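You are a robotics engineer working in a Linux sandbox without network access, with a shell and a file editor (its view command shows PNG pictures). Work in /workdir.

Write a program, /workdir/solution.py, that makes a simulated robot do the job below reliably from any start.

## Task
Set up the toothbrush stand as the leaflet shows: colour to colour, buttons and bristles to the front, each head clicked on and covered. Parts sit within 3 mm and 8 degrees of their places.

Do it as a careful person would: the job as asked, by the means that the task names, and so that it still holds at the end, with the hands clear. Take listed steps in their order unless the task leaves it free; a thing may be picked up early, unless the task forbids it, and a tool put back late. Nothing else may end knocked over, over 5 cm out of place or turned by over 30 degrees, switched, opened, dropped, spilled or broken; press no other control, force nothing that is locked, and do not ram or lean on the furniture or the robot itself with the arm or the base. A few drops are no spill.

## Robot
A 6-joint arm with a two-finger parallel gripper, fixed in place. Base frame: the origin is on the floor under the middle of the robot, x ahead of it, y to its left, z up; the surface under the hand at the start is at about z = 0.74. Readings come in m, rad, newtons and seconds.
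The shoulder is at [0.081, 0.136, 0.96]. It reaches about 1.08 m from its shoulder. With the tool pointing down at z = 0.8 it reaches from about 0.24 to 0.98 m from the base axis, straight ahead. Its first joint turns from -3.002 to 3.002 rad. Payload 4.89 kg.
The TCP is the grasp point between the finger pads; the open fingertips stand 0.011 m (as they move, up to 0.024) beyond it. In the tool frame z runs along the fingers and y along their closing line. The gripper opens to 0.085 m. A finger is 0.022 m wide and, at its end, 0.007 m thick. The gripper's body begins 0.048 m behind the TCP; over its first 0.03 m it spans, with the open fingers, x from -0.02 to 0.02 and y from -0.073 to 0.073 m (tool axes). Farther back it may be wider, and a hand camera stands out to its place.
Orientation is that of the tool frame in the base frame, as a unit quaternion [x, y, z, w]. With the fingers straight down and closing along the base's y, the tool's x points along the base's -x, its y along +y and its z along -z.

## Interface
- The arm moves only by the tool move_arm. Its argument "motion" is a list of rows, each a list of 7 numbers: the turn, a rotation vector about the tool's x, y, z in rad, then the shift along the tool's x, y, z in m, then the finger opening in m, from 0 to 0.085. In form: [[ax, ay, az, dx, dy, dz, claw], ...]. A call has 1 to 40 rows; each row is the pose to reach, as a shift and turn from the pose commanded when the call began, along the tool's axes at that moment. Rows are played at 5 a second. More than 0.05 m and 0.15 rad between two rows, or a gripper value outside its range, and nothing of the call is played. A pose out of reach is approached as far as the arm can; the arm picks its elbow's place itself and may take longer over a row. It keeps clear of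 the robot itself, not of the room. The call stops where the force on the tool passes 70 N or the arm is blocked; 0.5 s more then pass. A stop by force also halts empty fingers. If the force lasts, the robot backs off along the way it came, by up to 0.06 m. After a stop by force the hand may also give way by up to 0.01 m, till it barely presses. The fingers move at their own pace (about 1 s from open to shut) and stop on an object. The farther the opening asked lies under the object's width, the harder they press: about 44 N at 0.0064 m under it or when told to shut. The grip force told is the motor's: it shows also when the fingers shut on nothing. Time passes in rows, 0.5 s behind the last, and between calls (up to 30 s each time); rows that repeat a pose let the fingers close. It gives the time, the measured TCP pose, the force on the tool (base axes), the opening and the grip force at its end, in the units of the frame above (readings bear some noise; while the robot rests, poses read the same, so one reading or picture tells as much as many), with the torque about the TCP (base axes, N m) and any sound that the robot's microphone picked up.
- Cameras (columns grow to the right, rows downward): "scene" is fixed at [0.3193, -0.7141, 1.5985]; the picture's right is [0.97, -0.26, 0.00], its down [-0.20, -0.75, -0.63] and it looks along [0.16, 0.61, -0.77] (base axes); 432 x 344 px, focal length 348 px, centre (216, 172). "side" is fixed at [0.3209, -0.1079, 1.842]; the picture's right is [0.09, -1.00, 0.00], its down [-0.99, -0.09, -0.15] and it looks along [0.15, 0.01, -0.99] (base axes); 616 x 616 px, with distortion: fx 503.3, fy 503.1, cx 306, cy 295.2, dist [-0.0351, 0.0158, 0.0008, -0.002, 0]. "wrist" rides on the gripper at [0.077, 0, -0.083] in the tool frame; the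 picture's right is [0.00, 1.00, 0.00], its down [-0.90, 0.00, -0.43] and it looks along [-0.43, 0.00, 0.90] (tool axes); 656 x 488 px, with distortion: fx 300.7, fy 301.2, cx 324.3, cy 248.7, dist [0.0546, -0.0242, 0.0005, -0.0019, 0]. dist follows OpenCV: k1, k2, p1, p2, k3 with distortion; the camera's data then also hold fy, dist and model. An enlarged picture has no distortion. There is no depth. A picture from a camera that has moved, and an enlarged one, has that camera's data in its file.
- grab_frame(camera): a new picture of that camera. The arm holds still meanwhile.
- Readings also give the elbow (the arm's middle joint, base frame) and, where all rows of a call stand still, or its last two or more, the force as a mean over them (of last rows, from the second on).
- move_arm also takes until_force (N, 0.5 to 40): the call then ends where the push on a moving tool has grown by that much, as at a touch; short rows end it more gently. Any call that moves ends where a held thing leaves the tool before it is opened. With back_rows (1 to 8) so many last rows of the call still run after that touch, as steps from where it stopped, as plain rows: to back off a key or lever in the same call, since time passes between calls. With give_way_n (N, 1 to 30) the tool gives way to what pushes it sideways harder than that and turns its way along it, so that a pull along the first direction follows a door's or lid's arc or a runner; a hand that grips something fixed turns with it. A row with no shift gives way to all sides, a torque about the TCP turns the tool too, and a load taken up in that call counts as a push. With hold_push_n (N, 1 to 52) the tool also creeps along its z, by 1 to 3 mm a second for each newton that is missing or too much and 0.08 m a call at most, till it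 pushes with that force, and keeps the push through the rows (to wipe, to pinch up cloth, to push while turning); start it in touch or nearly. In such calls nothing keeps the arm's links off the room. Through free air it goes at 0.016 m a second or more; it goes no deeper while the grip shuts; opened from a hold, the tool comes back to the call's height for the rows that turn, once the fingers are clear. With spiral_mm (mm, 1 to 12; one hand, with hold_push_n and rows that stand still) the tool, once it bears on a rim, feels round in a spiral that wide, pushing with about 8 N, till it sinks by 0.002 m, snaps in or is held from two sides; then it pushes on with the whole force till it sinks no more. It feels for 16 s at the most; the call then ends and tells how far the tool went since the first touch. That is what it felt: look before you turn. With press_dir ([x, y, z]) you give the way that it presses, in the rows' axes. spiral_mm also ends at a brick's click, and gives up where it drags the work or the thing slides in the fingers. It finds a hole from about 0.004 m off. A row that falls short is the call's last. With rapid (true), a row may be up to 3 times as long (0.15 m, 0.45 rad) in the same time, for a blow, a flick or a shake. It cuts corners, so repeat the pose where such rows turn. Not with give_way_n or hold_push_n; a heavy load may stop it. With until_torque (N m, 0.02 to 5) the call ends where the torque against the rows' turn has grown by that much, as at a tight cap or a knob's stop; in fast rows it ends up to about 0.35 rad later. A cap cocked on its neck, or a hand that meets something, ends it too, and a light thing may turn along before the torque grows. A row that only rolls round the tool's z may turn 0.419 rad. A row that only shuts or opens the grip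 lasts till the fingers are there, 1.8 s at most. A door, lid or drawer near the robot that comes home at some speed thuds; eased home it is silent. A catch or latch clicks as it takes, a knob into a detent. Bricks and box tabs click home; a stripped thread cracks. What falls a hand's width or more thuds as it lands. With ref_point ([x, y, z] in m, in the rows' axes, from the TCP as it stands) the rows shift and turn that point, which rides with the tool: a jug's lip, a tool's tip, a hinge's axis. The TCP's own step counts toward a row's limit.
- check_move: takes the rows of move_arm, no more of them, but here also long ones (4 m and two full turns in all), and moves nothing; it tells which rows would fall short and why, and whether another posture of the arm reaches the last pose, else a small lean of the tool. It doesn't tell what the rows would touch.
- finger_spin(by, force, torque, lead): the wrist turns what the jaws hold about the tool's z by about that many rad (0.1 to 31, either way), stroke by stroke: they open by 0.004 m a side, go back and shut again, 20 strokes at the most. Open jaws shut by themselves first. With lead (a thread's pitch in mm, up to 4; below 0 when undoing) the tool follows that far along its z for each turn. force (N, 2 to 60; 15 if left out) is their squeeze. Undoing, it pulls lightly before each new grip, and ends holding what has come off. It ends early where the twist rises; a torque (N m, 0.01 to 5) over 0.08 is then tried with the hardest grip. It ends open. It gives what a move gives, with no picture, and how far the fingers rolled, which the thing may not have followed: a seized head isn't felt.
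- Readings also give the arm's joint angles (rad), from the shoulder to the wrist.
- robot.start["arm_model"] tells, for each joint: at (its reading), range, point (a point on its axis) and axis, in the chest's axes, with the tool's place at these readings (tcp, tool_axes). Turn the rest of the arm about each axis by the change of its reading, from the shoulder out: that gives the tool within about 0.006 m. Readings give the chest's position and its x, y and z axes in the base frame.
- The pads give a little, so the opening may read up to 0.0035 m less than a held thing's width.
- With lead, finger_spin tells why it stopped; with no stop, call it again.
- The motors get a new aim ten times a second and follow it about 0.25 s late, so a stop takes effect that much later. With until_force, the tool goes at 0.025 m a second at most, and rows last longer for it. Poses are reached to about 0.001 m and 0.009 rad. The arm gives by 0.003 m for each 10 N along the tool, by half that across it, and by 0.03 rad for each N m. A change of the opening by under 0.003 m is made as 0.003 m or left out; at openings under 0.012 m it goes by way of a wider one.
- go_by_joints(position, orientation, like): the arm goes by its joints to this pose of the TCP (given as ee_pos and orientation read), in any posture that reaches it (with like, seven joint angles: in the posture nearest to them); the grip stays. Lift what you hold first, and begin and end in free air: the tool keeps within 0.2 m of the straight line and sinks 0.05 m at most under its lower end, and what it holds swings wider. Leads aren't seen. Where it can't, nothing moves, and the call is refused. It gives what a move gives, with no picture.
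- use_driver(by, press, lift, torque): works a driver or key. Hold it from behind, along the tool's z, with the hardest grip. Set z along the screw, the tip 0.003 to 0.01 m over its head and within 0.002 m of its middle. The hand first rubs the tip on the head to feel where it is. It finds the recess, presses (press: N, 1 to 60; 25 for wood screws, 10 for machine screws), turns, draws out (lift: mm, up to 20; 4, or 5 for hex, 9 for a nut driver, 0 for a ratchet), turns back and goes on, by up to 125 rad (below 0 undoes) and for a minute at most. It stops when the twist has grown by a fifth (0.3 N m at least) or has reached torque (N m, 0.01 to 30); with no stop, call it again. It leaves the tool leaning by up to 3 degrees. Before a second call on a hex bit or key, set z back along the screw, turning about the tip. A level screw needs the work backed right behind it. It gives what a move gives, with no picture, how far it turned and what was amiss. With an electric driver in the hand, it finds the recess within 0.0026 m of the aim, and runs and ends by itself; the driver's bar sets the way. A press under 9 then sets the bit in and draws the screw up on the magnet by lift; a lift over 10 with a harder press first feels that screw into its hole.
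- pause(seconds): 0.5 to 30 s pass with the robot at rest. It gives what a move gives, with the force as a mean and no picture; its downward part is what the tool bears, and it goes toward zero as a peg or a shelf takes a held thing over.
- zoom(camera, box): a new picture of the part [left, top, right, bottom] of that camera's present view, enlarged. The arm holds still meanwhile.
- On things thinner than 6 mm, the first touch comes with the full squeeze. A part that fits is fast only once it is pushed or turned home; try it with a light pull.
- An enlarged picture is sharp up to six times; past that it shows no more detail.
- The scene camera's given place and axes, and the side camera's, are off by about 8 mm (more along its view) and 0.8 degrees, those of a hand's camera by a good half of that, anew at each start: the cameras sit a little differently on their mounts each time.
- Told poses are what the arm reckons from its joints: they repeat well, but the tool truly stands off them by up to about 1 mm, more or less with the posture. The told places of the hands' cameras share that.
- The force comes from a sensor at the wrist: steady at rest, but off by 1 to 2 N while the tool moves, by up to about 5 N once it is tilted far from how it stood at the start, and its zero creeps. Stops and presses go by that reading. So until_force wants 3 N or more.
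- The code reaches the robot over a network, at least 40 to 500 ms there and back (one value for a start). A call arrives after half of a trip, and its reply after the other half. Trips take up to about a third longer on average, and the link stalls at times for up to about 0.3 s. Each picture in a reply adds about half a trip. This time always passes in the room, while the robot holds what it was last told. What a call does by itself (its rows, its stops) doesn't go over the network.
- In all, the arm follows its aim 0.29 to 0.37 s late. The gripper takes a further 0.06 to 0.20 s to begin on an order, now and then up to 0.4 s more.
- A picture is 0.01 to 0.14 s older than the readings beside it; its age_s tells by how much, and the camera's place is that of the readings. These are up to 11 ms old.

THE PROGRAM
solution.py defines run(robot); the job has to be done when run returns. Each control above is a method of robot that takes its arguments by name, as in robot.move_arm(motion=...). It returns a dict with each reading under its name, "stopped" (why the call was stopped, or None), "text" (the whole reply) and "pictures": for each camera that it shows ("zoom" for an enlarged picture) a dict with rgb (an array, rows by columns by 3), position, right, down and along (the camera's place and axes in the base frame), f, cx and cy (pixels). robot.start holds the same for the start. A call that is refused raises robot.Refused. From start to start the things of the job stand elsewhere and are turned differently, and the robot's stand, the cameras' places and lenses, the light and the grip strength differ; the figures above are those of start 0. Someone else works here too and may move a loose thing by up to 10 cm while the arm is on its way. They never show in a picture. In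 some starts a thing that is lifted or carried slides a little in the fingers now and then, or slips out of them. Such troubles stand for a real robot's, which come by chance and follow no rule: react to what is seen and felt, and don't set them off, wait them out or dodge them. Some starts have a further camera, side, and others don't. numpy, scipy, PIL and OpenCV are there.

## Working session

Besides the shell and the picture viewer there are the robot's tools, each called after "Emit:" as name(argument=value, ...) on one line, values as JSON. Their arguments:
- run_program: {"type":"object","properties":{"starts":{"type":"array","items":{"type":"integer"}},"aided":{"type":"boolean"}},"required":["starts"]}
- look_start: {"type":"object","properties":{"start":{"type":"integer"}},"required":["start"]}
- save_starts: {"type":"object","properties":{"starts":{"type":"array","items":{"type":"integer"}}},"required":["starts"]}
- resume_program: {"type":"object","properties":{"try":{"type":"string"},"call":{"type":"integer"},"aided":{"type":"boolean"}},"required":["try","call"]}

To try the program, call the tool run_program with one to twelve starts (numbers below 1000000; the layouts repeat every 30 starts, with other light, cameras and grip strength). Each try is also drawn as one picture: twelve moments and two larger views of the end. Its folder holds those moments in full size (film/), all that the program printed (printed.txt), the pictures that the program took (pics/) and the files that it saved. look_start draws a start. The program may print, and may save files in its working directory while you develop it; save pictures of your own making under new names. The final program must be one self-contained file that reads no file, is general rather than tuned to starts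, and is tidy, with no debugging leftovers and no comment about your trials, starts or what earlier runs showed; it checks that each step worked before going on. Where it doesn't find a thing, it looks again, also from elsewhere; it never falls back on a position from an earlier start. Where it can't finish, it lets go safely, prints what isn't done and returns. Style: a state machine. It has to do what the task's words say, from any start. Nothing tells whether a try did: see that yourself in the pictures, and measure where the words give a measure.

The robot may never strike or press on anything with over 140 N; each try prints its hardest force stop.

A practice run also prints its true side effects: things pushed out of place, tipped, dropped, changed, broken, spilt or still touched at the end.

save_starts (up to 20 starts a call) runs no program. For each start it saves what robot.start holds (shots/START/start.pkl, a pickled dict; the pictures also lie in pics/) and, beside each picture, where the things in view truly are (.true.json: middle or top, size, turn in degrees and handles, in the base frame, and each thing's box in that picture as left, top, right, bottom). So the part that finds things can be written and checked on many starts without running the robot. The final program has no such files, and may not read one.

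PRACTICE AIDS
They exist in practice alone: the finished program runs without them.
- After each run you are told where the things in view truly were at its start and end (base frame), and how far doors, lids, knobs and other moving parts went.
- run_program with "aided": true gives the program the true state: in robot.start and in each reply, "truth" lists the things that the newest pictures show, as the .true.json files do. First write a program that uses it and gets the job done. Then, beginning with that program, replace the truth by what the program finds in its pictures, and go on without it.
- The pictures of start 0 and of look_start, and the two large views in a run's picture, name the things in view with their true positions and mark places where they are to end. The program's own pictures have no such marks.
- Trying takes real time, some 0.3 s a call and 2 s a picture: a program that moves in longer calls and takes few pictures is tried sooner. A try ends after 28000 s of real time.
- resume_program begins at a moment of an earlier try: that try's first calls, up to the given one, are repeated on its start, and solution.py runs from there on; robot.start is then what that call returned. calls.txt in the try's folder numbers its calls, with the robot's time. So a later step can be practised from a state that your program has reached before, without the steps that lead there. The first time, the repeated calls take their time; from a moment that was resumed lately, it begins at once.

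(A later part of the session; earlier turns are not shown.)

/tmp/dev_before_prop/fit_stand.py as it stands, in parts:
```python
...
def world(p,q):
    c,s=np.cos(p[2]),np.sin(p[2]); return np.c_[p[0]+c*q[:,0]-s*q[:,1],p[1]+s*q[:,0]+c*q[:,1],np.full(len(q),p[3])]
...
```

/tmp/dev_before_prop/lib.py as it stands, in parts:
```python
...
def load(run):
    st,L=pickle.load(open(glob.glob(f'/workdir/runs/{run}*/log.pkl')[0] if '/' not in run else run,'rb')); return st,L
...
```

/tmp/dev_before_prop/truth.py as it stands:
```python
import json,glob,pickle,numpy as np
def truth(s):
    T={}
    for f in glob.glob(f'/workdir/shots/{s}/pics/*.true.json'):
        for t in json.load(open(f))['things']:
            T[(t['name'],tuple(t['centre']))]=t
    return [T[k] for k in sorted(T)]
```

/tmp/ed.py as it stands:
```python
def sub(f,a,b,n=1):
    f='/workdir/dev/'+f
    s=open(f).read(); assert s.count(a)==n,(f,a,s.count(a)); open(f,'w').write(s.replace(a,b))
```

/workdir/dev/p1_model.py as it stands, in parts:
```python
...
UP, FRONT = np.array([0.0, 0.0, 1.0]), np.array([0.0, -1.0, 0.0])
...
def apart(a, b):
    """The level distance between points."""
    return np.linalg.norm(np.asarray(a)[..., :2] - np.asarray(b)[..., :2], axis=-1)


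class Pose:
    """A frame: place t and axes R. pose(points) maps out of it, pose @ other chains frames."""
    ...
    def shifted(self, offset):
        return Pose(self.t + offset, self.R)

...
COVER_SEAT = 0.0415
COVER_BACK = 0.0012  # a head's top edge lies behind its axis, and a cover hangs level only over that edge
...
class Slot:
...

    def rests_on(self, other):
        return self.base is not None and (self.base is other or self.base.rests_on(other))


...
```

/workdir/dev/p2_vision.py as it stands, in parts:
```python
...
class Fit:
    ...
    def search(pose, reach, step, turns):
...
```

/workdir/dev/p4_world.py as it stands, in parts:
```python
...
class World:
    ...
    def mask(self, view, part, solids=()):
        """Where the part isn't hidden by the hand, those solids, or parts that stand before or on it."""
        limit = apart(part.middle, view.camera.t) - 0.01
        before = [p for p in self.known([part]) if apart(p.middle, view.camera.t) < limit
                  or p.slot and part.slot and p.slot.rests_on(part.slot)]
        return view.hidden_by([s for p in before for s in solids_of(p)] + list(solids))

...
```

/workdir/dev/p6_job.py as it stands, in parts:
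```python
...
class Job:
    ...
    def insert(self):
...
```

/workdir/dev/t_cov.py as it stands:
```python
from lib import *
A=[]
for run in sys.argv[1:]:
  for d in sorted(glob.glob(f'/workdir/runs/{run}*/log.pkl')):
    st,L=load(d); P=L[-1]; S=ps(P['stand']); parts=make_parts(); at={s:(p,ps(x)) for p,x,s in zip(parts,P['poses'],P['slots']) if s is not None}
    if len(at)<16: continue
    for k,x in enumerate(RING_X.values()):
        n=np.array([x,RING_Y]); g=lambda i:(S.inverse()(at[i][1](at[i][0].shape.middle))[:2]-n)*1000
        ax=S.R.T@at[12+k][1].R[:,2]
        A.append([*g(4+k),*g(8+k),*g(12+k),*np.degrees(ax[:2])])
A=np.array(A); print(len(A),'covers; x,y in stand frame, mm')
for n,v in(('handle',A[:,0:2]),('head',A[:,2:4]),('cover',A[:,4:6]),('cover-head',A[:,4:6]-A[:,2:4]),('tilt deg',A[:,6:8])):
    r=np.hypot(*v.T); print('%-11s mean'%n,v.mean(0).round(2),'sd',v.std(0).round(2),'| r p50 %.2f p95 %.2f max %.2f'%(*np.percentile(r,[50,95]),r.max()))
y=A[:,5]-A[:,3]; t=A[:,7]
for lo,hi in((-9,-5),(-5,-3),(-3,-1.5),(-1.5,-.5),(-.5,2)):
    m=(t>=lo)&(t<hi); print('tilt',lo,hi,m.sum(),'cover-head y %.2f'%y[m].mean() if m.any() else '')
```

```bash
cd /workdir && cat runs/035_start24/pics/020_zoom.json; echo; head -c 2500 runs/035_start24/calls.txt; echo; tail -30 runs/035_start24/calls.txt | cut -c1-220; ls runs/035_start24/film; grep -n "def locate" -A32 dev/p4_world.py; grep -n "def place_of" -A16 dev/p4_world.py
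```

```text
{"position": [0.3451, 0.0315, 0.9918], "right": [-0.0944, 0.9955, 0.0024], "down": [0.6988, 0.0646, 0.7124], "along": [0.7091, 0.069, -0.7018], "f": 632.3, "cx": 372.3, "cy": 308.5, "age_s": 0.036}
1 1.8 s move_arm
2 2.0 s grab_frame
3 5.0 s move_arm
4 5.2 s grab_frame
5 7.9 s move_arm
6 8.1 s grab_frame
7 10.7 s move_arm
8 10.9 s grab_frame
9 14.3 s move_arm
10 14.6 s grab_frame
11 17.4 s move_arm
12 17.6 s grab_frame
13 21.1 s move_arm
14 21.4 s grab_frame
15 29.9 s move_arm
16 30.1 s zoom
17 32.8 s move_arm
18 33.0 s zoom
19 36.7 s move_arm
20 36.9 s zoom
21 37.4 s grab_frame
22 41.0 s move_arm
23 41.2 s zoom
24 41.7 s grab_frame
25 46.7 s move_arm
26 50.5 s move_arm
27 50.8 s zoom
28 51.3 s grab_frame
29 54.9 s move_arm
30 55.1 s zoom
31 55.6 s grab_frame
32 60.4 s move_arm
33 60.7 s zoom
34 64.1 s move_arm
35 64.4 s zoom
36 76.8 s move_arm
37 77.1 s grab_frame
38 77.6 s zoom
39 82.9 s move_arm
40 85.3 s move_arm
41 87.7 s move_arm
42 89.1 s move_arm
43 93.0 s move_arm
44 93.3 s zoom
45 95.5 s move_arm
46 95.8 s zoom
47 101.1 s move_arm
48 102.7 s move_arm
49 104.5 s move_arm
50 104.8 s zoom
51 107.7 s move_arm
52 108.0 s grab_frame
53 108.4 s zoom
54 110.8 s move_arm
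55 113.2 s move_arm
56 115.0 s move_arm
57 116.4 s move_arm
58 120.6 s move_arm
59 120.9 s zoom
60 123.2 s move_arm
61 123.4 s zoom
62 128.9 s move_arm
63 130.5 s move_arm
64 132.3 s move_arm
65 132.5 s zoom
66 136.7 s move_arm
67 136.9 s grab_frame
68 137.4 s zoom
69 140.9 s move_arm
70 143.1 s move_arm
71 144.9 s move_arm
72 146.4 s move_arm
73 152.3 s move_arm
74 152.6 s zoom
75 154.4 s move_arm
76 154.6 s zoom
77 159.4 s move_arm
78 161.0 s move_arm
79 162.7 s move_arm
80 162.9 s zoom
81 166.2 s move_arm
82 166.5 s zoom
83 169.5 s move_arm
84 169.7 s grab_frame
85 170.2 s zoom
86 173.8 s move_arm
87 177.9 s move_arm
88 179.7 s move_arm
89 181.1 s move_arm
90 185.0 s move_arm
91 185.3 s zoom
92 187.4 s move_arm
93 187.7 s zoom
94 192.9 s move_arm
95 194.6 s move_arm
96 196.8 s move_arm
97 197.0 s zoom
98 199.8 s move_arm
99 200.0 s zoom
100 203.2 s move_arm
101 203.5 s zoom
102 205.0 s move_arm
103 206.8 s move_arm
104 207.1 s grab_frame
105 207.6 s zoom
106 209.7 s move_arm
107 213.8 s move_arm
108 215.9 s move_arm
109 217.4 s move_arm
110 224.2 s move_arm
111 225.6 s move_arm
112 225.8 s zoom
113 228.2 s move_arm
114 228.4 s zoom
115 233.8 s move_arm
116 235.3 s move_arm
117 237.5 s move_arm
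118 239.3 s move_arm
119 239.6 s zoom
120 244.1 s move_arm
121 244.3 s zoom
122 247.7 s move_arm
123 247.9 s zoom
124 250.9 s move_arm
125 251.2 s grab_frame
126 251.6 s zoom
127 253.8 s move_arm
128 257.8 s move_arm
129 259.4 s move_arm
130 260.9 s move_arm
131 267.0 s move_arm
132 269.6 s
338 679.5 s move_arm
339 686.0 s move_arm
340 686.2 s zoom
341 687.8 s move_arm
342 688.0 s zoom
343 693.5 s move_arm
344 695.1 s move_arm
345 697.0 s move_arm
346 697.2 s zoom
347 703.1 s move_arm
348 703.3 s grab_frame
349 703.8 s zoom
350 705.9 s move_arm
351 708.3 s move_arm
352 710.5 s move_arm
353 711.9 s move_arm
354 719.3 s move_arm
355 719.5 s zoom
356 721.1 s move_arm
357 721.4 s zoom
358 727.1 s move_arm
359 728.7 s move_arm
360 730.5 s move_arm
361 730.8 s zoom
362 735.9 s move_arm
363 738.7 s move_arm
364 738.9 s grab_frame
365 742.2 s move_arm
366 742.4 s grab_frame
367 745.7 s move_arm
00_0s.png
01_30s.png
02_83s.png
03_108s.png
04_137s.png
05_170s.png
06_244s.png
07_307s.png
08_381s.png
09_479s.png
10_656s.png
11_746s.png
155:    def locate(self, part, view, reach, solids=()):
156-        """Fits a standing part, loose or in its place, to a close view."""
157-        shape, pose, mask = part.shape, part.pose, self.mask(view, part, solids)
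158-        sunk = part.slot is not None and part.slot.base is None
159-        model = part_edges(shape, part.yaw_known, (part.slot.depth + 0.001 if sunk else 0, 1))
160-        if part.kind == "tube" and not part.yaw_known:
161-            pose = best_pose(model, shape, [pose.spun(a) for a in rad(np.arange(0, 180, 6))],
162-                             view, grid(reach, 0.001), mask)
163-            reach = 0.002
164-        hangs, pivot, fits = part.kind == "cover" and part.slot is not None, pose(shape.height * UP), []
165-        freedom = [.002, .002, 0, 0.1 * hangs, 0.1 * hangs, 0.1 * (part.kind == "tube")]
166-        for level in [pose] if part.slot else [pose.at_height(z) for z in self.supports(part)]:
167-            poses = [nudged(level, np.r_[0, 0, 0, rad(a), 0, 0], pivot, self.stand.R)
168-                     for a in (range(-9, 10, 3) if hangs else [0])]
169-            fits.append(fit_edges(model, best_pose(model, shape, poses, view, grid(reach, 0.0007), mask),
170-                                  [view], freedom, [mask], pivot=pivot))
171-        fit = max(fits, key=lambda f: f.share)
172-        fit.colour, fit.mask = float(match(shape, fit.pose, [view], masks=[mask], strict=False)[0]), mask
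173-        dbg('   locate', part.name, 'moved', (fit.pose.t - part.pose.t)[:2] * 1000, 'at', fit.pose.t[:2], 'yaw %.1f' % np.degrees(fit.pose.yaw), 'share', fit.share, fit.count, 'colour', fit.colour)
174-        return fit
175-
176-    def height_over_seat(self, head, view):
177-        """How far a head on its shaft stands over its seat; 0 if the view doesn't show it there."""
178-        seat, model, mask = self.place_of(head.slot), part_edges(head.shape, True), self.mask(view, head)
179-        shifts = (grid(0.001, 0.0005)[:, None] + np.outer(np.arange(0, 0.024, 0.0005), UP)).reshape(-1, 3)
180-        pose = best_pose(model, head.shape, [seat], view, shifts, mask)
181-        fit = fit_edges(model, pose, [view], [.0005, .0005, .0005, 0, 0, 0], [mask])
182-        dbg('   over seat', (pose.t[2] - seat.t[2]) * 1000, 'share', fit.share, fit.count)
183-        return pose.t[2] - seat.t[2] if fit.good else 0.0
184-
185-    def examine(self, part, views):
186-        """The best fit to close views among the ways in which the part can rest: flat, or with an end propped up."""
187-        shape, (x, y, _) = part.shape, part.middle
34:    def place_of(self, slot, under=None):
35-        """Where the slot's part belongs: on the stand or the part under it, as measured or in that pose."""
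36-        x, y, z = slot.offset
37-        if slot.base is None:
38-            return (under or self.stand) @ Pose(slot.offset)
39-        return Pose((under or slot.base.part.pose)(z * UP) + self.stand.R @ [x, y, 0], self.stand.R)
40-
41-    def move_stand(self, pose):
42-        for part in self.placed:
43-            part.pose = pose @ self.stand.inverse() @ part.pose
44-        self.stand = pose
45-
46-    def put(self, part, slot, pose):
47-        part.pose, part.slot, slot.part = pose, slot, part
48-
49-    def take(self, part):
50-        """The part is no longer in a place, nor is what was on it."""
```

```bash
cd /workdir/dev && python3 t_cov.py 029 030 031 032 033 2>&1 | tail -14; cat build.py; sed -n 1,140p p3_arm.py
```

```text
128 covers; x,y in stand frame, mm
handle      mean [-0.05  0.1 ] sd [0.42 0.49] | r p50 0.55 p95 1.18 max 1.32
head        mean [-0.06  0.13] sd [0.43 0.48] | r p50 0.57 p95 1.04 max 1.49
cover       mean [0.04 1.95] sd [0.55 0.6 ] | r p50 2.13 p95 2.80 max 3.15
cover-head  mean [0.09 1.82] sd [0.34 0.28] | r p50 1.88 p95 2.24 max 2.51
tilt deg    mean [ 0.   -1.26] sd [0.1  1.49] | r p50 1.06 p95 3.65 max 4.40
tilt -9 -5 0 
tilt -5 -3 20 cover-head y 1.74
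tilt -3 -1.5 34 cover-head y 1.67
tilt -1.5 -0.5 19 cover-head y 1.88
tilt -0.5 2 55 cover-head y 1.91
import sys,glob
s=''.join(open(f).read() for f in sorted(glob.glob('/workdir/dev/p[0-9]_*.py')))
if len(sys.argv)>1:
    s+=open('/workdir/dev/harness.py').read()
    for f in sys.argv[2:]: s+='\n'+open(f).read()
else:
    import re
    s=''.join(l for l in s.splitlines(True) if not l.lstrip().startswith('dbg('))
open('/workdir/solution.py','w').write(s); compile(s,'solution.py','exec')

# ------------------------------------------------------------------ the arm

class Trouble(Exception):
    """A step didn't work as planned."""


def tool_axes(azimuth, tilt=0.0):
    """Fingers down and leaning by tilt towards azimuth, which is where the camera looks."""
    return about_z(azimuth) @ rotation([0, -tilt, 0]) @ np.diag([-1.0, 1.0, -1.0])


def azimuth_of(tool):
    return heading(tool.R[:, 1]) - np.pi / 2


class Linkage:
    """The arm's links in its elbow-up posture."""
    LEAST_SPAN, ROLL_LIMIT, RADIUS = 0.21, 2.92, 0.05

    def __init__(self, start):
        model = start["arm_model"]
        point, axis, tcp = (np.array(model[k], float) for k in ("point", "axis", "tcp"))
        side = axis[1]
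        self.base = np.array(start["chest position"]) + [point[0][0], point[0][1], point[1][2]]
        self.upper, self.fore = (np.linalg.norm(np.cross(point[b] - point[a], side)) for a, b in ((1, 3), (3, 4)))
        self.offset = (point[5] - point[0]) @ side
        self.wrist = abs((point[6] - point[5]) @ axis[5])
        self.hand = abs((tcp - point[5]) @ axis[6])

    def solve(self, tool):
        """The first joint's angle, the last one's, the span of the two long links, and the wrist's points."""
        x, _, z = tool.R.T
        centre = tool.t - self.hand * z
        away = centre - self.base
        pan = heading(away) - np.arcsin(min(self.offset / np.hypot(*away[:2]), 1))
        side = about_z(pan)[:, 1]
        ahead = unit(np.cross(z, side))
        corner = centre - self.wrist * ahead
        end = corner - self.offset * side
        roll = np.arctan2(z @ np.cross(x, ahead), -x @ ahead)
        return pan, roll, np.linalg.norm(end - self.base), (centre, corner, end, side)

    def reaches(self, tool):
        _, roll, span, _ = self.solve(tool)
        return abs(roll) < self.ROLL_LIMIT and self.LEAST_SPAN < span < self.upper + self.fore - 0.008

    def ceiling(self, tool):
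        """The greatest height at which the tool can stand over this place; 0 if at none."""
        end = self.solve(tool)[3][2] - self.base
        room = (self.upper + self.fore - 0.009) ** 2 - end[0] ** 2 - end[1] ** 2
        return tool.t[2] - end[2] + np.sqrt(room) if room > 0 else 0.0

    def spine(self, tool):
        """Points along the middle of the wrist's housings and the forearm."""
        _, _, span, (centre, corner, end, side) = self.solve(tool)
        along = unit(end - self.base)
        k = (self.upper ** 2 - self.fore ** 2 + span ** 2) / (2 * span)
        elbow = self.base + k * along + np.sqrt(max(self.upper ** 2 - k * k, 0)) * np.cross(along, side)
        back = unit(corner - centre)
        return np.vstack([np.linspace(centre - 0.015 * back, corner + 0.02 * back, 9),
                          np.linspace(corner + 0.015 * side, end - 0.02 * side, 11), np.linspace(end, elbow, 18)])

    def between(self, a, b, count):
        """Poses from a to b, rolling the way round that the last joint allows."""
        ends = []
        for tool in (a, b):
            pan, roll = self.solve(tool)[:2]
            ends.append(pan - roll + wrap(azimuth_of(tool) - pan + roll))
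        first = about_z(-ends[0]) @ a.R
        rest = turn_of(first.T @ about_z(-ends[1]) @ b.R)
        count = max(count, int(abs(ends[1] - ends[0]) / 0.25) + 2)
        return [Pose(a.t + s * (b.t - a.t), about_z(ends[0] + s * (ends[1] - ends[0])) @ first @ rotation(s * rest))
                for s in np.linspace(0, 1, count)]


class Obstacles:
    """Upright blocks with rounded corners: rows of x, y, yaw, half length, half width, radius, top, play.

    play is the room left round a block on the way past, as a loose thing may have been moved.
    """

    def __init__(self, rows):
        self.rows = np.array(rows, float).reshape(-1, 8)

    def gaps(self, points, reach):
        """Level distances from the points to the blocks near them, and those blocks."""
        rows, middle = self.rows, points[:, :2].mean(0)
        spread = np.linalg.norm(points[:, :2] - middle, axis=1).max()
        rows = rows[np.linalg.norm(rows[:, :2] - middle, axis=1) < spread + reach + rows[:, 3:6].sum(1)]
        dx, dy = points[:, :1] - rows[:, 0], points[:, 1:2] - rows[:, 1]
        c, s = np.cos(rows[:, 2]), np.sin(rows[:, 2])
        u, v = abs(c * dx + s * dy) - rows[:, 3], abs(c * dy - s * dx) - rows[:, 4]
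        return np.hypot(np.maximum(u, 0), np.maximum(v, 0)) + np.minimum(np.maximum(u, v), 0) - rows[:, 5], rows

    def clearance(self, points, most=0.03):
        """The least distance from the points to any block; below 0 inside one."""
        gap, rows = self.gaps(points, most)
        over = points[:, 2:] - rows[:, 6]
        distance = np.hypot(np.maximum(gap, 0), np.maximum(over, 0)) + np.minimum(np.maximum(gap, over), 0)
        return float(distance.min(initial=most))

    def elbow_room(self, points, over):
        """For each point, the level distance to the nearest block that is higher than over."""
        gap, rows = self.gaps(points, 1.0)
        return gap[:, rows[:, 6] > over].min(1, initial=1.0)

    def rise(self, points, room, wary=False):
        """How far the points have to rise to clear all blocks by room (below 0: may sink)."""
        gap, rows = self.gaps(points, room + 0.12 * wary)
        near = gap < room + rows[:, 7] * wary
        return float((rows[:, 6] + room - points[:, 2:])[near].max(initial=-1))


def blocks_of(part, play=0.1):
    """Obstacle rows for a part."""
    pose, sections = part.pose, part.shape.sections
    if part.fallen:
        shape = part.shape
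        x, y, _ = pose([0, 0, shape.length / 2])
        half, radius = (shape.length / 2, 0) if pose.lean < rad(150) else (0, shape.radius)
        return [(x, y, heading(pose.R[:, 2]), half, shape.radius - radius, radius,
                 pose(shape.points)[:, 2].max(), play)]
    steps = {"handle": [(.014, .014, .118), (.0125, .0125, HANDLE_TOP), (.005, .005, SHAFT_TOP)],
             "tube": [(.019, .016, .04), (.021, .012, .07), (.0225, .008, .095), (.023, .005, .12)],
             "head": [(.008, .008, HEAD_TOP)]}.get(part.kind, [(part.shape.radius,) * 2 + (sections[-1, 0],)])
    if part.period and not part.yaw_known:
        steps = [(a, a, z) for a, _, z in steps]
    return [(*pose([0, 0, z])[:2], pose.yaw, a - b, 0, b, pose([0, 0, z])[2], play) for a, b, z in steps]


class Arm:
    """Moves the tool through base-frame poses and takes pictures.

    The rows count from the commanded pose, which no reading tells: aim follows it.
    """
    OPEN = 0.085

    def __init__(self, robot):
        self.robot, self.reply = robot, robot.start
```

View /workdir/runs/035_start24/film.png

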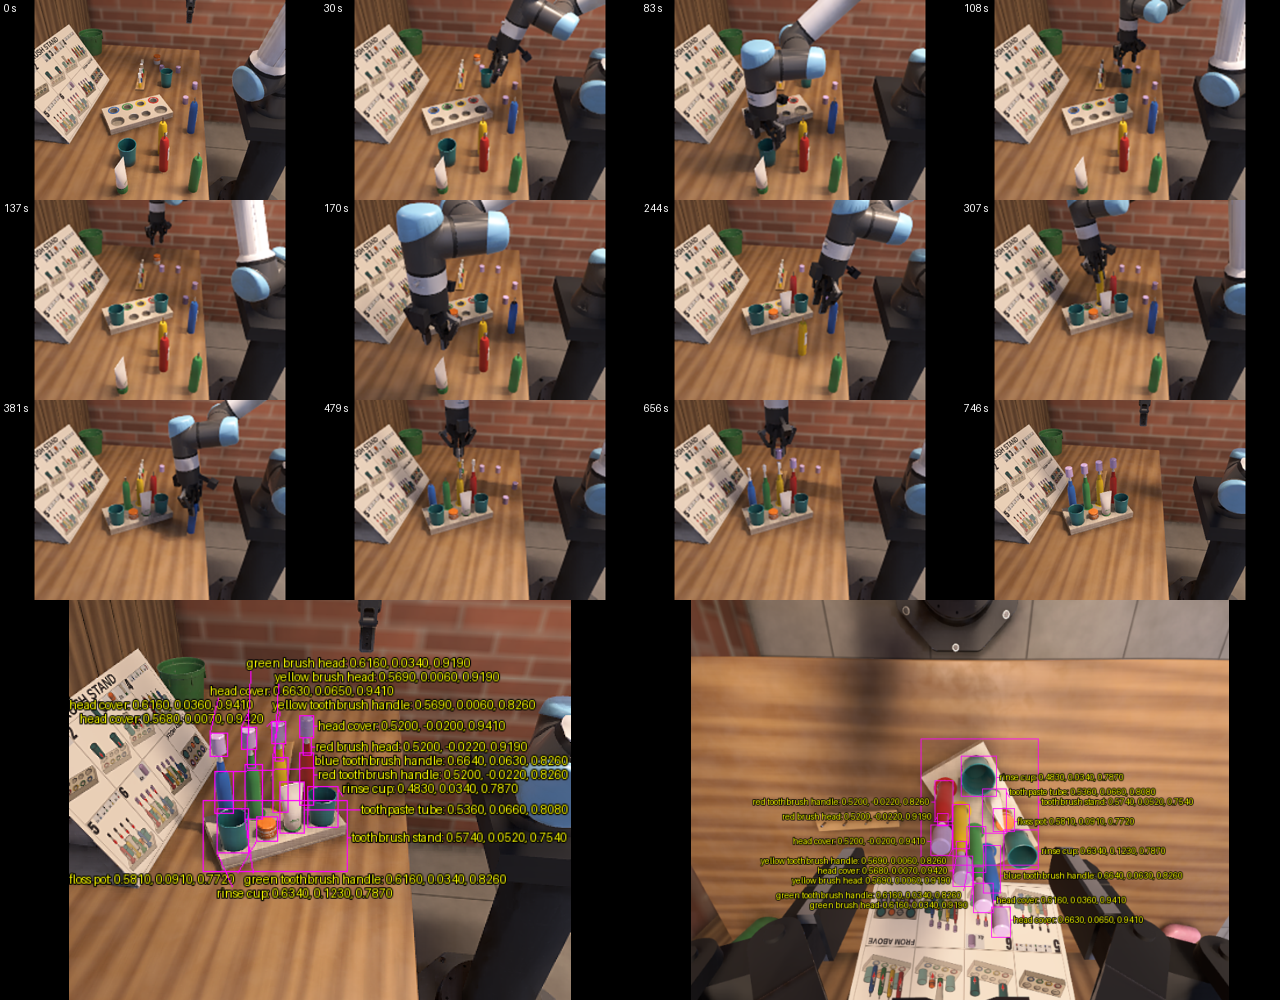

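```bash
cd /workdir/dev && cat > t_hdl.py <<'E'
import re,sys,glob,numpy as np
A=[]
for run in sys.argv[1:]:
  for f in sorted(glob.glob(f'/workdir/runs/{run}*/printed.txt')):
    for l in open(f):
        m=re.search(r'VERIFY (\w+) handle off (\S+) lean (\S+) angle (\S+)',l)
        if m: A.append([float(x) for x in m.groups()[1:]])
A=np.array(A); print(len(A))
for lo,hi in((0,.3),(.3,.6),(.6,.9),(.9,1.1),(1.1,1.3),(1.3,9)):
    m=(A[:,0]>=lo)&(A[:,0]<hi)
    if m.any(): print(lo,hi,m.sum(),'angle p50 %.1f p90 %.1f max %.1f'%(*np.percentile(A[m,2],[50,90]),A[m,2].max()))
E
python3 t_hdl.py 028 029 030 031 032 033; grep -n "RING_Y" p*.py; grep -h "VERIFY.*handle" ../runs/033_start123/printed.txt; sed -n 140,260p p3_arm.py
```

```text
0
p1_model.py:114:RING_Y, RING_RADIUS, RING_INNER, BACK_Y = -0.037, 0.022, 0.0165, 0.030
p1_model.py:281:    handles = [Slot(f"{c} handle", "handle", c, (RING_X[c], RING_Y, STAND_FLOOR)) for c in COLOURS]
p2_vision.py:347:    points = [circle + [x, RING_Y, 0] for x in RING_X.values()]
p2_vision.py:508:            on, off = (view.project(pose(ring(STAND_TOP, r, count=16) + [x, RING_Y, 0]) + shifts)
p2_vision.py:538:            dx, dy, _ = about_z(yaw) @ [x, RING_Y, 0] / plan.STEP
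p4_world.py:210:        drawn = [self.stand(ring(STAND_TOP, RING_RADIUS + 0.002, count=12) + [x, RING_Y, 0]) for x in RING_X.values()]
        self.robot, self.reply = robot, robot.start
        self.links, self.rig = Linkage(robot.start), Rig(robot.start)
        self.aim, self.asked, self.clicks = self.pose, self.OPEN, 0

    @property
    def pose(self):
        return Pose(self.reply["ee_pos"], Rotation.from_quat(self.reply["orientation"]).as_matrix())

    @property
    def opening(self):
        return self.reply["grip_width"]

    @property
    def squeeze(self):
        return self.reply["gripper_force"]

    @property
    def push(self):
        """The upward force on the tool."""
        return self.reply["force"][2]

    def play(self, poses, **options):
        """One call through those poses. Returns why it was stopped, or None."""
        back = self.aim.inverse()
        rows = [[*map(float, turn_of((back @ p).R)), *map(float, (back @ p).t), float(self.asked)] for p in poses]
        self.reply = self.robot.move_arm(motion=rows, **options)
        heard = self.reply["text"].partition("heard:")[2].partition("\n")[0]
        self.clicks += "snap" in heard or "click" in heard
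        self.aim = self.pose if self.reply["stopped"] else poses[-1]
        dbg('   play', len(rows), options or '', np.round(self.reply["ee_pos"], 4), 'e', ((self.pose.t - poses[-1].t) * 1000).round(1), 'F', self.reply["force"], 'w', self.opening, 'g', self.squeeze, (self.reply["stopped"] or '')[:50], heard)
        return self.reply["stopped"]

    def follow(self, poses, step=0.04, **options):
        """Goes through the poses in rows of that length at most. Returns why it was stopped, or None."""
        path = [self.aim] + list(poses)
        costs = [max(np.linalg.norm(b.t - a.t) / step, np.linalg.norm(turn_of(a.R.T @ b.R)) / 0.11, 1e-6)
                 for a, b in zip(path, path[1:])]
        marks, rows = np.r_[0, np.cumsum(costs)], []
        for at in np.linspace(0, marks[-1], int(np.ceil(marks[-1])) + 1)[1:]:
            k = min(np.searchsorted(marks, at) - 1, len(costs) - 1)
            rows.append(path[k].towards(path[k + 1], (at - marks[k]) / costs[k]))
        while rows:
            origin, count = self.aim, 1
            while count < min(len(rows), 38) and np.linalg.norm(turn_of(origin.R.T @ rows[count].R)) < 2.2:
                count += 1
            stopped = self.play(rows[:count] + [rows[count - 1]] * (count == len(rows)), **options)
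            if stopped:
                return stopped
            off, way = (np.linalg.norm(self.aim.t - p.t) for p in (self.pose, origin))
            self.aim = self.aim.towards(self.pose, 1 if off > 0.002 else 0.7 if way > 0.06 else 0.35)
            if off > 0.007:
                return "it fell short"
            rows = rows[count:]
        return None

    def move(self, *poses, step=0.04):
        stopped = self.follow(poses, step)
        if stopped:
            raise Trouble(f"the arm was stopped ({stopped})")

    def touch(self, *poses, force=4, step=0.0025):
        """Goes through the poses gently. Returns whether the tool met something on the way."""
        stopped = self.follow(poses, step, until_force=force)
        if stopped and "left the tool" in stopped:
            raise Trouble("the part has slipped out")
        return bool(stopped)

    def rise(self, height, step=0.02):
        """Straight up by that much, or as far as the arm reaches."""
        here = self.aim
        self.move(here.at_height(max(min(here.t[2] + height, self.links.ceiling(here)), here.t[2])), step=step)

    def press(self, most, lowest):
        """Pushes down till a click is heard, the push has grown by most or the tool is that low, and eases off."""
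        rest, clicks = self.push, self.clicks
        while self.clicks == clicks and self.push - rest < most and self.pose.t[2] > lowest:
            if self.play([self.aim.shifted(-0.003 * UP)] * 2):
                break
        for _ in range(8):
            if self.push - rest < 4:
                break
            self.play([self.aim.shifted(np.clip(0.0003 * (self.push - rest), 0.0015, 0.006) * UP)] * 2)

    def set_opening(self, opening):
        self.asked = float(np.clip(opening, 0, self.OPEN))
        self.play([self.aim] * 2)

    def tighten(self):
        """Shuts the fingers a step further if they hardly press."""
        if self.squeeze < 10:
            self.set_opening(self.asked - 0.003)

    def picture(self, points=None, margin=1.25):
        """A wrist view: the whole of it, or enlarged round those points."""
        if points is None:
            picture = self.robot.grab_frame(camera="wrist")["pictures"]["wrist"]
        else:
            rig = self.rig
            q = (self.pose @ rig.mount()).inverse()(points)
            xy = q[:, :2] / np.maximum(q[:, 2:], 0.02)
            uv = np.clip(rig.f * xy + rig.centre, 0, rig.size)
            half = np.clip((np.ptp(uv, axis=0) * margin / rig.size).max(), 1 / 5.5, 1 / 1.1) * rig.size / 2
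            middle = np.clip((uv.min(0) + uv.max(0)) / 2, half, rig.size - half)
            box = [int(round(x)) for x in (*(middle - half), *(middle + half))]
            picture = self.robot.zoom(camera="wrist", box=box)["pictures"]["zoom"]
        return View(picture, self.reply["ee_pos"], self.opening, self.rig)Traceback (most recent call last):
  File "/workdir/dev/t_hdl.py", line 10, in <module>
    m=(A[:,0]>=lo)&(A[:,0]<hi)
       ~^^^^^
IndexError: too many indices for array: array is 1-dimensional, but 2 were indexed
```

```bash
cd /workdir && cat dev/harness.py | head -90; cat /tmp/ed.py; cat dev/t_end.py | head -60
```

```text
# ---- debug harness
import pickle as _pk, time as _time, traceback as _tb
_LOG=[]; _T0=_time.time(); _JOB=[None]
_vinit=View.__init__
def _vi(self,picture,position,opening,rig):
    _vinit(self,picture,position,opening,rig)
    P=dict(picture); P['rgb']=cv2.imencode('.png',P['rgb'])[1]; j=_JOB[0]
    import sys as _s
    f=_s._getframe(2); tag=[]
    while f and len(tag)<3 and f.f_code.co_name not in('run','_run'): tag.append(f.f_code.co_name); f=f.f_back
    ps=lambda p:None if p is None else (p.t.copy(),p.R.copy())
    P.update(ee=list(position),w=opening,tag='<'.join(tag),corr=rig.correction.copy(),white=np.array(rig.white),call=j.arm.robot._n,
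      part=j.part and j.world.parts.index(j.part),held=ps(j.plan.held) if j.holding else None,stand=ps(j.world.stand),leaflet=ps(j.world.leaflet),poses=[ps(p.pose) for p in j.world.parts],slots=[p.slot and j.world.slots.index(p.slot) for p in j.world.parts])
    self.index=len(_LOG); _LOG.append(P)
View.__init__=_vi
_jinit=Job.__init__
def _ji(self,robot):
    _JOB[0]=self; _jinit(self,robot)
Job.__init__=_ji
_run=run
def run(robot):
    np.set_printoptions(suppress=True,precision=4,linewidth=200)
    try: _run(robot)
    except Exception: print(_tb.format_exc()[-700:]); dbg(_tb.format_exc())
    st={k:v for k,v in robot.start.items()}
    _pk.dump((st,_LOG),open('log.pkl','wb'))
    print('pictures',len(_LOG),'real %.0f s'%(_time.time()-_T0))
_DBG=open('dbg.txt','w',buffering=1)
def dbg(*a):
    print('[%d]'%_JOB[0].arm.robot._n,*[('%.4f'%x if isinstance(x,float) else x) for x in a],file=_DBG)
_TRUE={}
def _note(reply):
    T=reply.get('truth') if isinstance(reply,dict) else None
    if not T: return
    _JOB[0]._truth=T
    for t in T:
        if 'centre' not in t: continue
        c=np.array(t['centre']); old=_TRUE.setdefault(t['name'],[])
        if not any(np.linalg.norm(c-o)<0.0025 for o in old):
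            if old and _JOB[0].arm.robot._n>36: dbg('   TRUE',t['name'],c,t.get('yaw'),{k:v for k,v in t.items() if k not in('name','centre','yaw','box','size','handles')} or '')
            old.append(c)
_pic=Arm.picture
def _picture(self,*a,**k):
    r=self.robot
    class Spy:
        def __getattr__(s,n):
            f=getattr(r,n)
            if n not in('grab_frame','zoom'): return f
            def g(**kw):
                out=f(**kw); _JOB[0]._truth=None; _note(out); return out
            return g
    self.robot=Spy()
    try: v=_pic(self,*a,**k)
    finally: self.robot=r
    _LOG[-1]['truth']=getattr(_JOB[0],'_truth',None)
    return v
Arm.picture=_picture
_play=Arm.play
def _pl(self,*a,**k):
    out=_play(self,*a,**k)
    for l in self.reply['text'].splitlines():
        if any(w in l for w in ('leant','struck','bump','thud','crack')): dbg('!! TEXT',l)
    return out
Arm.play=_pl
def sub(f,a,b,n=1):
    f='/workdir/dev/'+f
    s=open(f).read(); assert s.count(a)==n,(f,a,s.count(a)); open(f,'w').write(s.replace(a,b))
from lib import *
import lib
lib.__dict__['dbg']=lambda *a:None
for run in sys.argv[1:]:
  for d in sorted(glob.glob(f'/workdir/runs/{run}*/log.pkl')):
    st,L=load(d); T=L[-1]['truth'] or next(P['truth'] for P in L[::-1] if P['truth'])
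    s=next(t for t in T if 'stand' in t['name']); S=upright(*s['centre'][:2],.74,rad(s['yaw'])); out={}
    for t in T:
        k=t['name'].split()[-1]
        if k not in('handle','head','cover','cup','tube','pot'): continue
        x,y,z=S.inverse()(t['centre'])
        P=[(a,RING_Y) for a in RING_X.values()] if k in('handle','head','cover') else [(a,BACK_Y) for a in(-.088,.088,-.025,.025)]
        off=min(np.hypot(x-a,y-b) for a,b in P)*1000
        ang=abs(wrap(t['yaw']-s['yaw'],180 if k=='tube' else 360)) if k in('handle','head','tube') else 0
        out.setdefault(k,[]).append((off,ang,t.get('tilt',0)))
    print(d.split('/')[-2],' | '.join('%s%d %.1fmm %d° t%d'%(k,len(v),*np.max(v,0)) for k,v in out.items()))
```

```bash
cd /workdir/dev && sed -i 's/printed.txt/dbg.txt/' t_hdl.py && python3 t_hdl.py 028 029 030 031 032 033; python3 t_end.py 033; python3 - <<'E'
from lib import *
st,L=load('033_start123'); print(L[-1]['truth'][:6])
E
```

```text
167
0 0.3 35 angle p50 0.5 p90 1.0 max 2.3
0.3 0.6 61 angle p50 0.5 p90 1.7 max 5.7
0.6 0.9 52 angle p50 0.5 p90 1.9 max 4.1
0.9 1.1 14 angle p50 0.7 p90 2.4 max 4.9
1.1 1.3 3 angle p50 0.6 p90 0.7 max 0.8
1.3 9 2 angle p50 0.8 p90 1.2 max 1.3
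033_start123 handle4 1.3mm 1° t0 | cover4 2.6mm 0° t3 | cup2 0.4mm 0° t0 | tube1 0.6mm 0° t0 | pot1 1.2mm 0° t0 | head3 1.3mm 1° t0
033_start124 handle4 1.1mm 2° t0 | cover4 2.0mm 0° t3 | cup2 1.3mm 0° t0 | tube1 1.3mm 0° t0 | pot1 0.7mm 0° t0 | head3 0.8mm 1° t0
033_start125 handle4 1.0mm 2° t0 | cover4 3.0mm 0° t2 | cup2 1.4mm 0° t0 | tube1 1.4mm 1° t0 | pot1 1.0mm 0° t0 | head3 1.0mm 2° t0
033_start126 handle4 1.0mm 5° t0 | cover4 2.8mm 0° t1 | cup2 1.3mm 0° t0 | tube1 1.0mm 1° t0 | pot1 1.7mm 0° t0 | head3 0.9mm 1° t0
033_start127 handle4 0.8mm 4° t0 | cover4 2.0mm 0° t3 | cup2 0.9mm 0° t0 | tube1 0.2mm 3° t0 | pot1 1.5mm 0° t0 | head3 0.5mm 0° t0
033_start128 handle4 1.2mm 1° t0 | cover4 2.1mm 0° t4 | cup2 0.8mm 0° t0 | tube1 1.0mm 0° t0 | pot1 1.3mm 0° t0 | head3 1.2mm 1° t0
033_start129 handle4 1.1mm 4° t0 | cover4 2.6mm 0° t3 | cup2 0.8mm 0° t0 | tube1 0.6mm 0° t0 | pot1 0.7mm 0° t0 | head3 1.1mm 1° t0
033_start130 handle4 1.7mm 1° t0 | cover4 1.9mm 0° t3 | cup2 1.4mm 0° t0 | tube1 0.6mm 1° t0 | pot1 0.7mm 0° t0 | head3 1.7mm 2° t0
[{'name': 'toothbrush stand', 'centre': [0.587, -0.121, 0.754], 'size': [0.25, 0.13, 0.028], 'yaw': -85.0, 'tilt': 0, 'foot_top_z': [0.74, 0.768]}, {'name': 'red toothbrush handle', 'centre': [0.544, -0.04, 0.826], 'size': [0.028, 0.028, 0.157], 'yaw': -84.0, 'tilt': 0, 'foot_top_z': [0.748, 0.905]}, {'name': 'head cover', 'centre': [0.545, -0.04, 0.942], 'size': [0.025, 0.025, 0.033], 'yaw': -120.0, 'tilt': 0, 'foot_top_z': [0.925, 0.958]}, {'name': 'yellow toothbrush handle', 'centre': [0.548, -0.097, 0.826], 'size': [0.028, 0.028, 0.157], 'yaw': -85.0, 'tilt': 0, 'foot_top_z': [0.748, 0.905]}, {'name': 'head cover', 'centre': [0.55, -0.097, 0.941], 'size': [0.025, 0.025, 0.033], 'yaw': -24.0, 'tilt': 3, 'foot_top_z': [0.924, 0.959]},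 {'name': 'green toothbrush handle', 'centre': [0.553, -0.153, 0.826], 'size': [0.028, 0.028, 0.157], 'yaw': -84.0, 'tilt': 0, 'foot_top_z': [0.748, 0.905]}]
```

```bash
cd /workdir/dev && cp -r /workdir/dev/p[0-9]_*.py /tmp/ && grep -n "\.offset\|COVER_BACK" p*.py
```

```text
p1_model.py:118:COVER_BACK = 0.0012  # a head's top edge lies behind its axis, and a cover hangs level only over that edge
p1_model.py:283:    covers = [Slot(f"cover on the {s.name}", "cover", "", (0, COVER_BACK, COVER_SEAT), s) for s in heads]
p3_arm.py:27:        self.offset = (point[5] - point[0]) @ side
p3_arm.py:36:        pan = heading(away) - np.arcsin(min(self.offset / np.hypot(*away[:2]), 1))
p3_arm.py:40:        end = corner - self.offset * side
p4_world.py:36:        x, y, z = slot.offset
p4_world.py:38:            return (under or self.stand) @ Pose(slot.offset)
p6_job.py:373:            dbg('   stand', (fit.pose(slot.offset) - world.stand(slot.offset)) * 1000, np.degrees(fit.pose.yaw - world.stand.yaw), fit.share, fit.count)
p6_job.py:397:        entry = goal.shifted(self.world.stand.R @ FRONT * 0.7 * COVER_BACK * (slot.kind == "cover"))
p6_job.py:458:                    place(part.shape.middle) - self.world.stand.R @ [0, COVER_BACK * (part.kind == "cover"), 0])
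```

```bash
cd /workdir && python3 - <<'E'
import sys; sys.path.insert(0,'/tmp')
from ed import sub
sub('p1_model.py',"""and a cover hangs level only over that edge
""","""and a cover hangs level only over that edge
HANDLE_AHEAD = 0.0007  # so a handle goes forward in the play of its hole, which brings the cover nearer the middle
""")
sub('p1_model.py',"(0, COVER_BACK, COVER_SEAT)","(0, 0, COVER_SEAT)")
sub('p1_model.py',"""    def rests_on(self, other):
""","""    @property
    def bias(self):
        \"\"\"How far from the middle of its place the part is set, in the stand's axes.\"\"\"
        return FRONT * {"handle": HANDLE_AHEAD, "cover": -COVER_BACK}.get(self.kind, 0)

    def rests_on(self, other):
""")
sub('p4_world.py',"""        x, y, z = slot.offset
""","""        x, y, z = slot.offset + slot.bias
""")
sub('p4_world.py',"@ Pose(slot.offset)","@ Pose([x, y, z])")
sub('p6_job.py',"""goal.shifted(self.world.stand.R @ FRONT * 0.7 * COVER_BACK * (slot.kind == "cover"))""","goal.shifted(-0.7 * self.world.stand.R @ slot.bias)")
sub('p6_job.py',"""apart(part.middle,
                    place(part.shape.middle) - self.world.stand.R @ [0, COVER_BACK * (part.kind == "cover"), 0])""","apart(part.middle, place(part.shape.middle) - self.world.stand.R @ slot.bias)")
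E
python3 dev/build.py && diff /tmp/final_v1.py solution.py; python3 dev/build.py debug; ls runs | sed 's/.*start//' | sort -n | uniq | tr '\n' ' '
```

```text
118a119
> HANDLE_AHEAD = 0.0007  # so a handle goes forward in the play of its hole, which brings the cover nearer the middle
266a268,272
>     @property
>     def bias(self):
>         """How far from the middle of its place the part is set, in the stand's axes."""
>         return FRONT * {"handle": HANDLE_AHEAD, "cover": -COVER_BACK}.get(self.kind, 0)
> 
283c289
<     covers = [Slot(f"cover on the {s.name}", "cover", "", (0, COVER_BACK, COVER_SEAT), s) for s in heads]
---
>     covers = [Slot(f"cover on the {s.name}", "cover", "", (0, 0, COVER_SEAT), s) for s in heads]
1246c1252
<         x, y, z = slot.offset
---
>         x, y, z = slot.offset + slot.bias
1248c1254
<             return (under or self.stand) @ Pose(slot.offset)
---
>             return (under or self.stand) @ Pose([x, y, z])
2172c2178
<         entry = goal.shifted(self.world.stand.R @ FRONT * 0.7 * COVER_BACK * (slot.kind == "cover"))
---
>         entry = goal.shifted(-0.7 * self.world.stand.R @ slot.bias)
2231,2232c2237
<         off = apart(part.middle,
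<                     place(part.shape.middle) - self.world.stand.R @ [0, COVER_BACK * (part.kind == "cover"), 0])
---
>         off = apart(part.middle, place(part.shape.middle) - self.world.stand.R @ slot.bias)
0 1 2 3 5 7 9 10 13 14 17 19 20 21 22 23 24 25 26 27 28 29 30 31 32 33 34 35 36 37 38 39 40 41 42 43 44 45 46 47 48 49 60 61 62 63 64 65 66 67 68 69 70 71 72 73 74 75 76 77 78 79 90 91 92 93 94 95 96 97 98 99 100 101 102 103 104 105 106 107 108 109 120 121 122 123 124 125 126 127 128 129 130 131 132 133 134 
```

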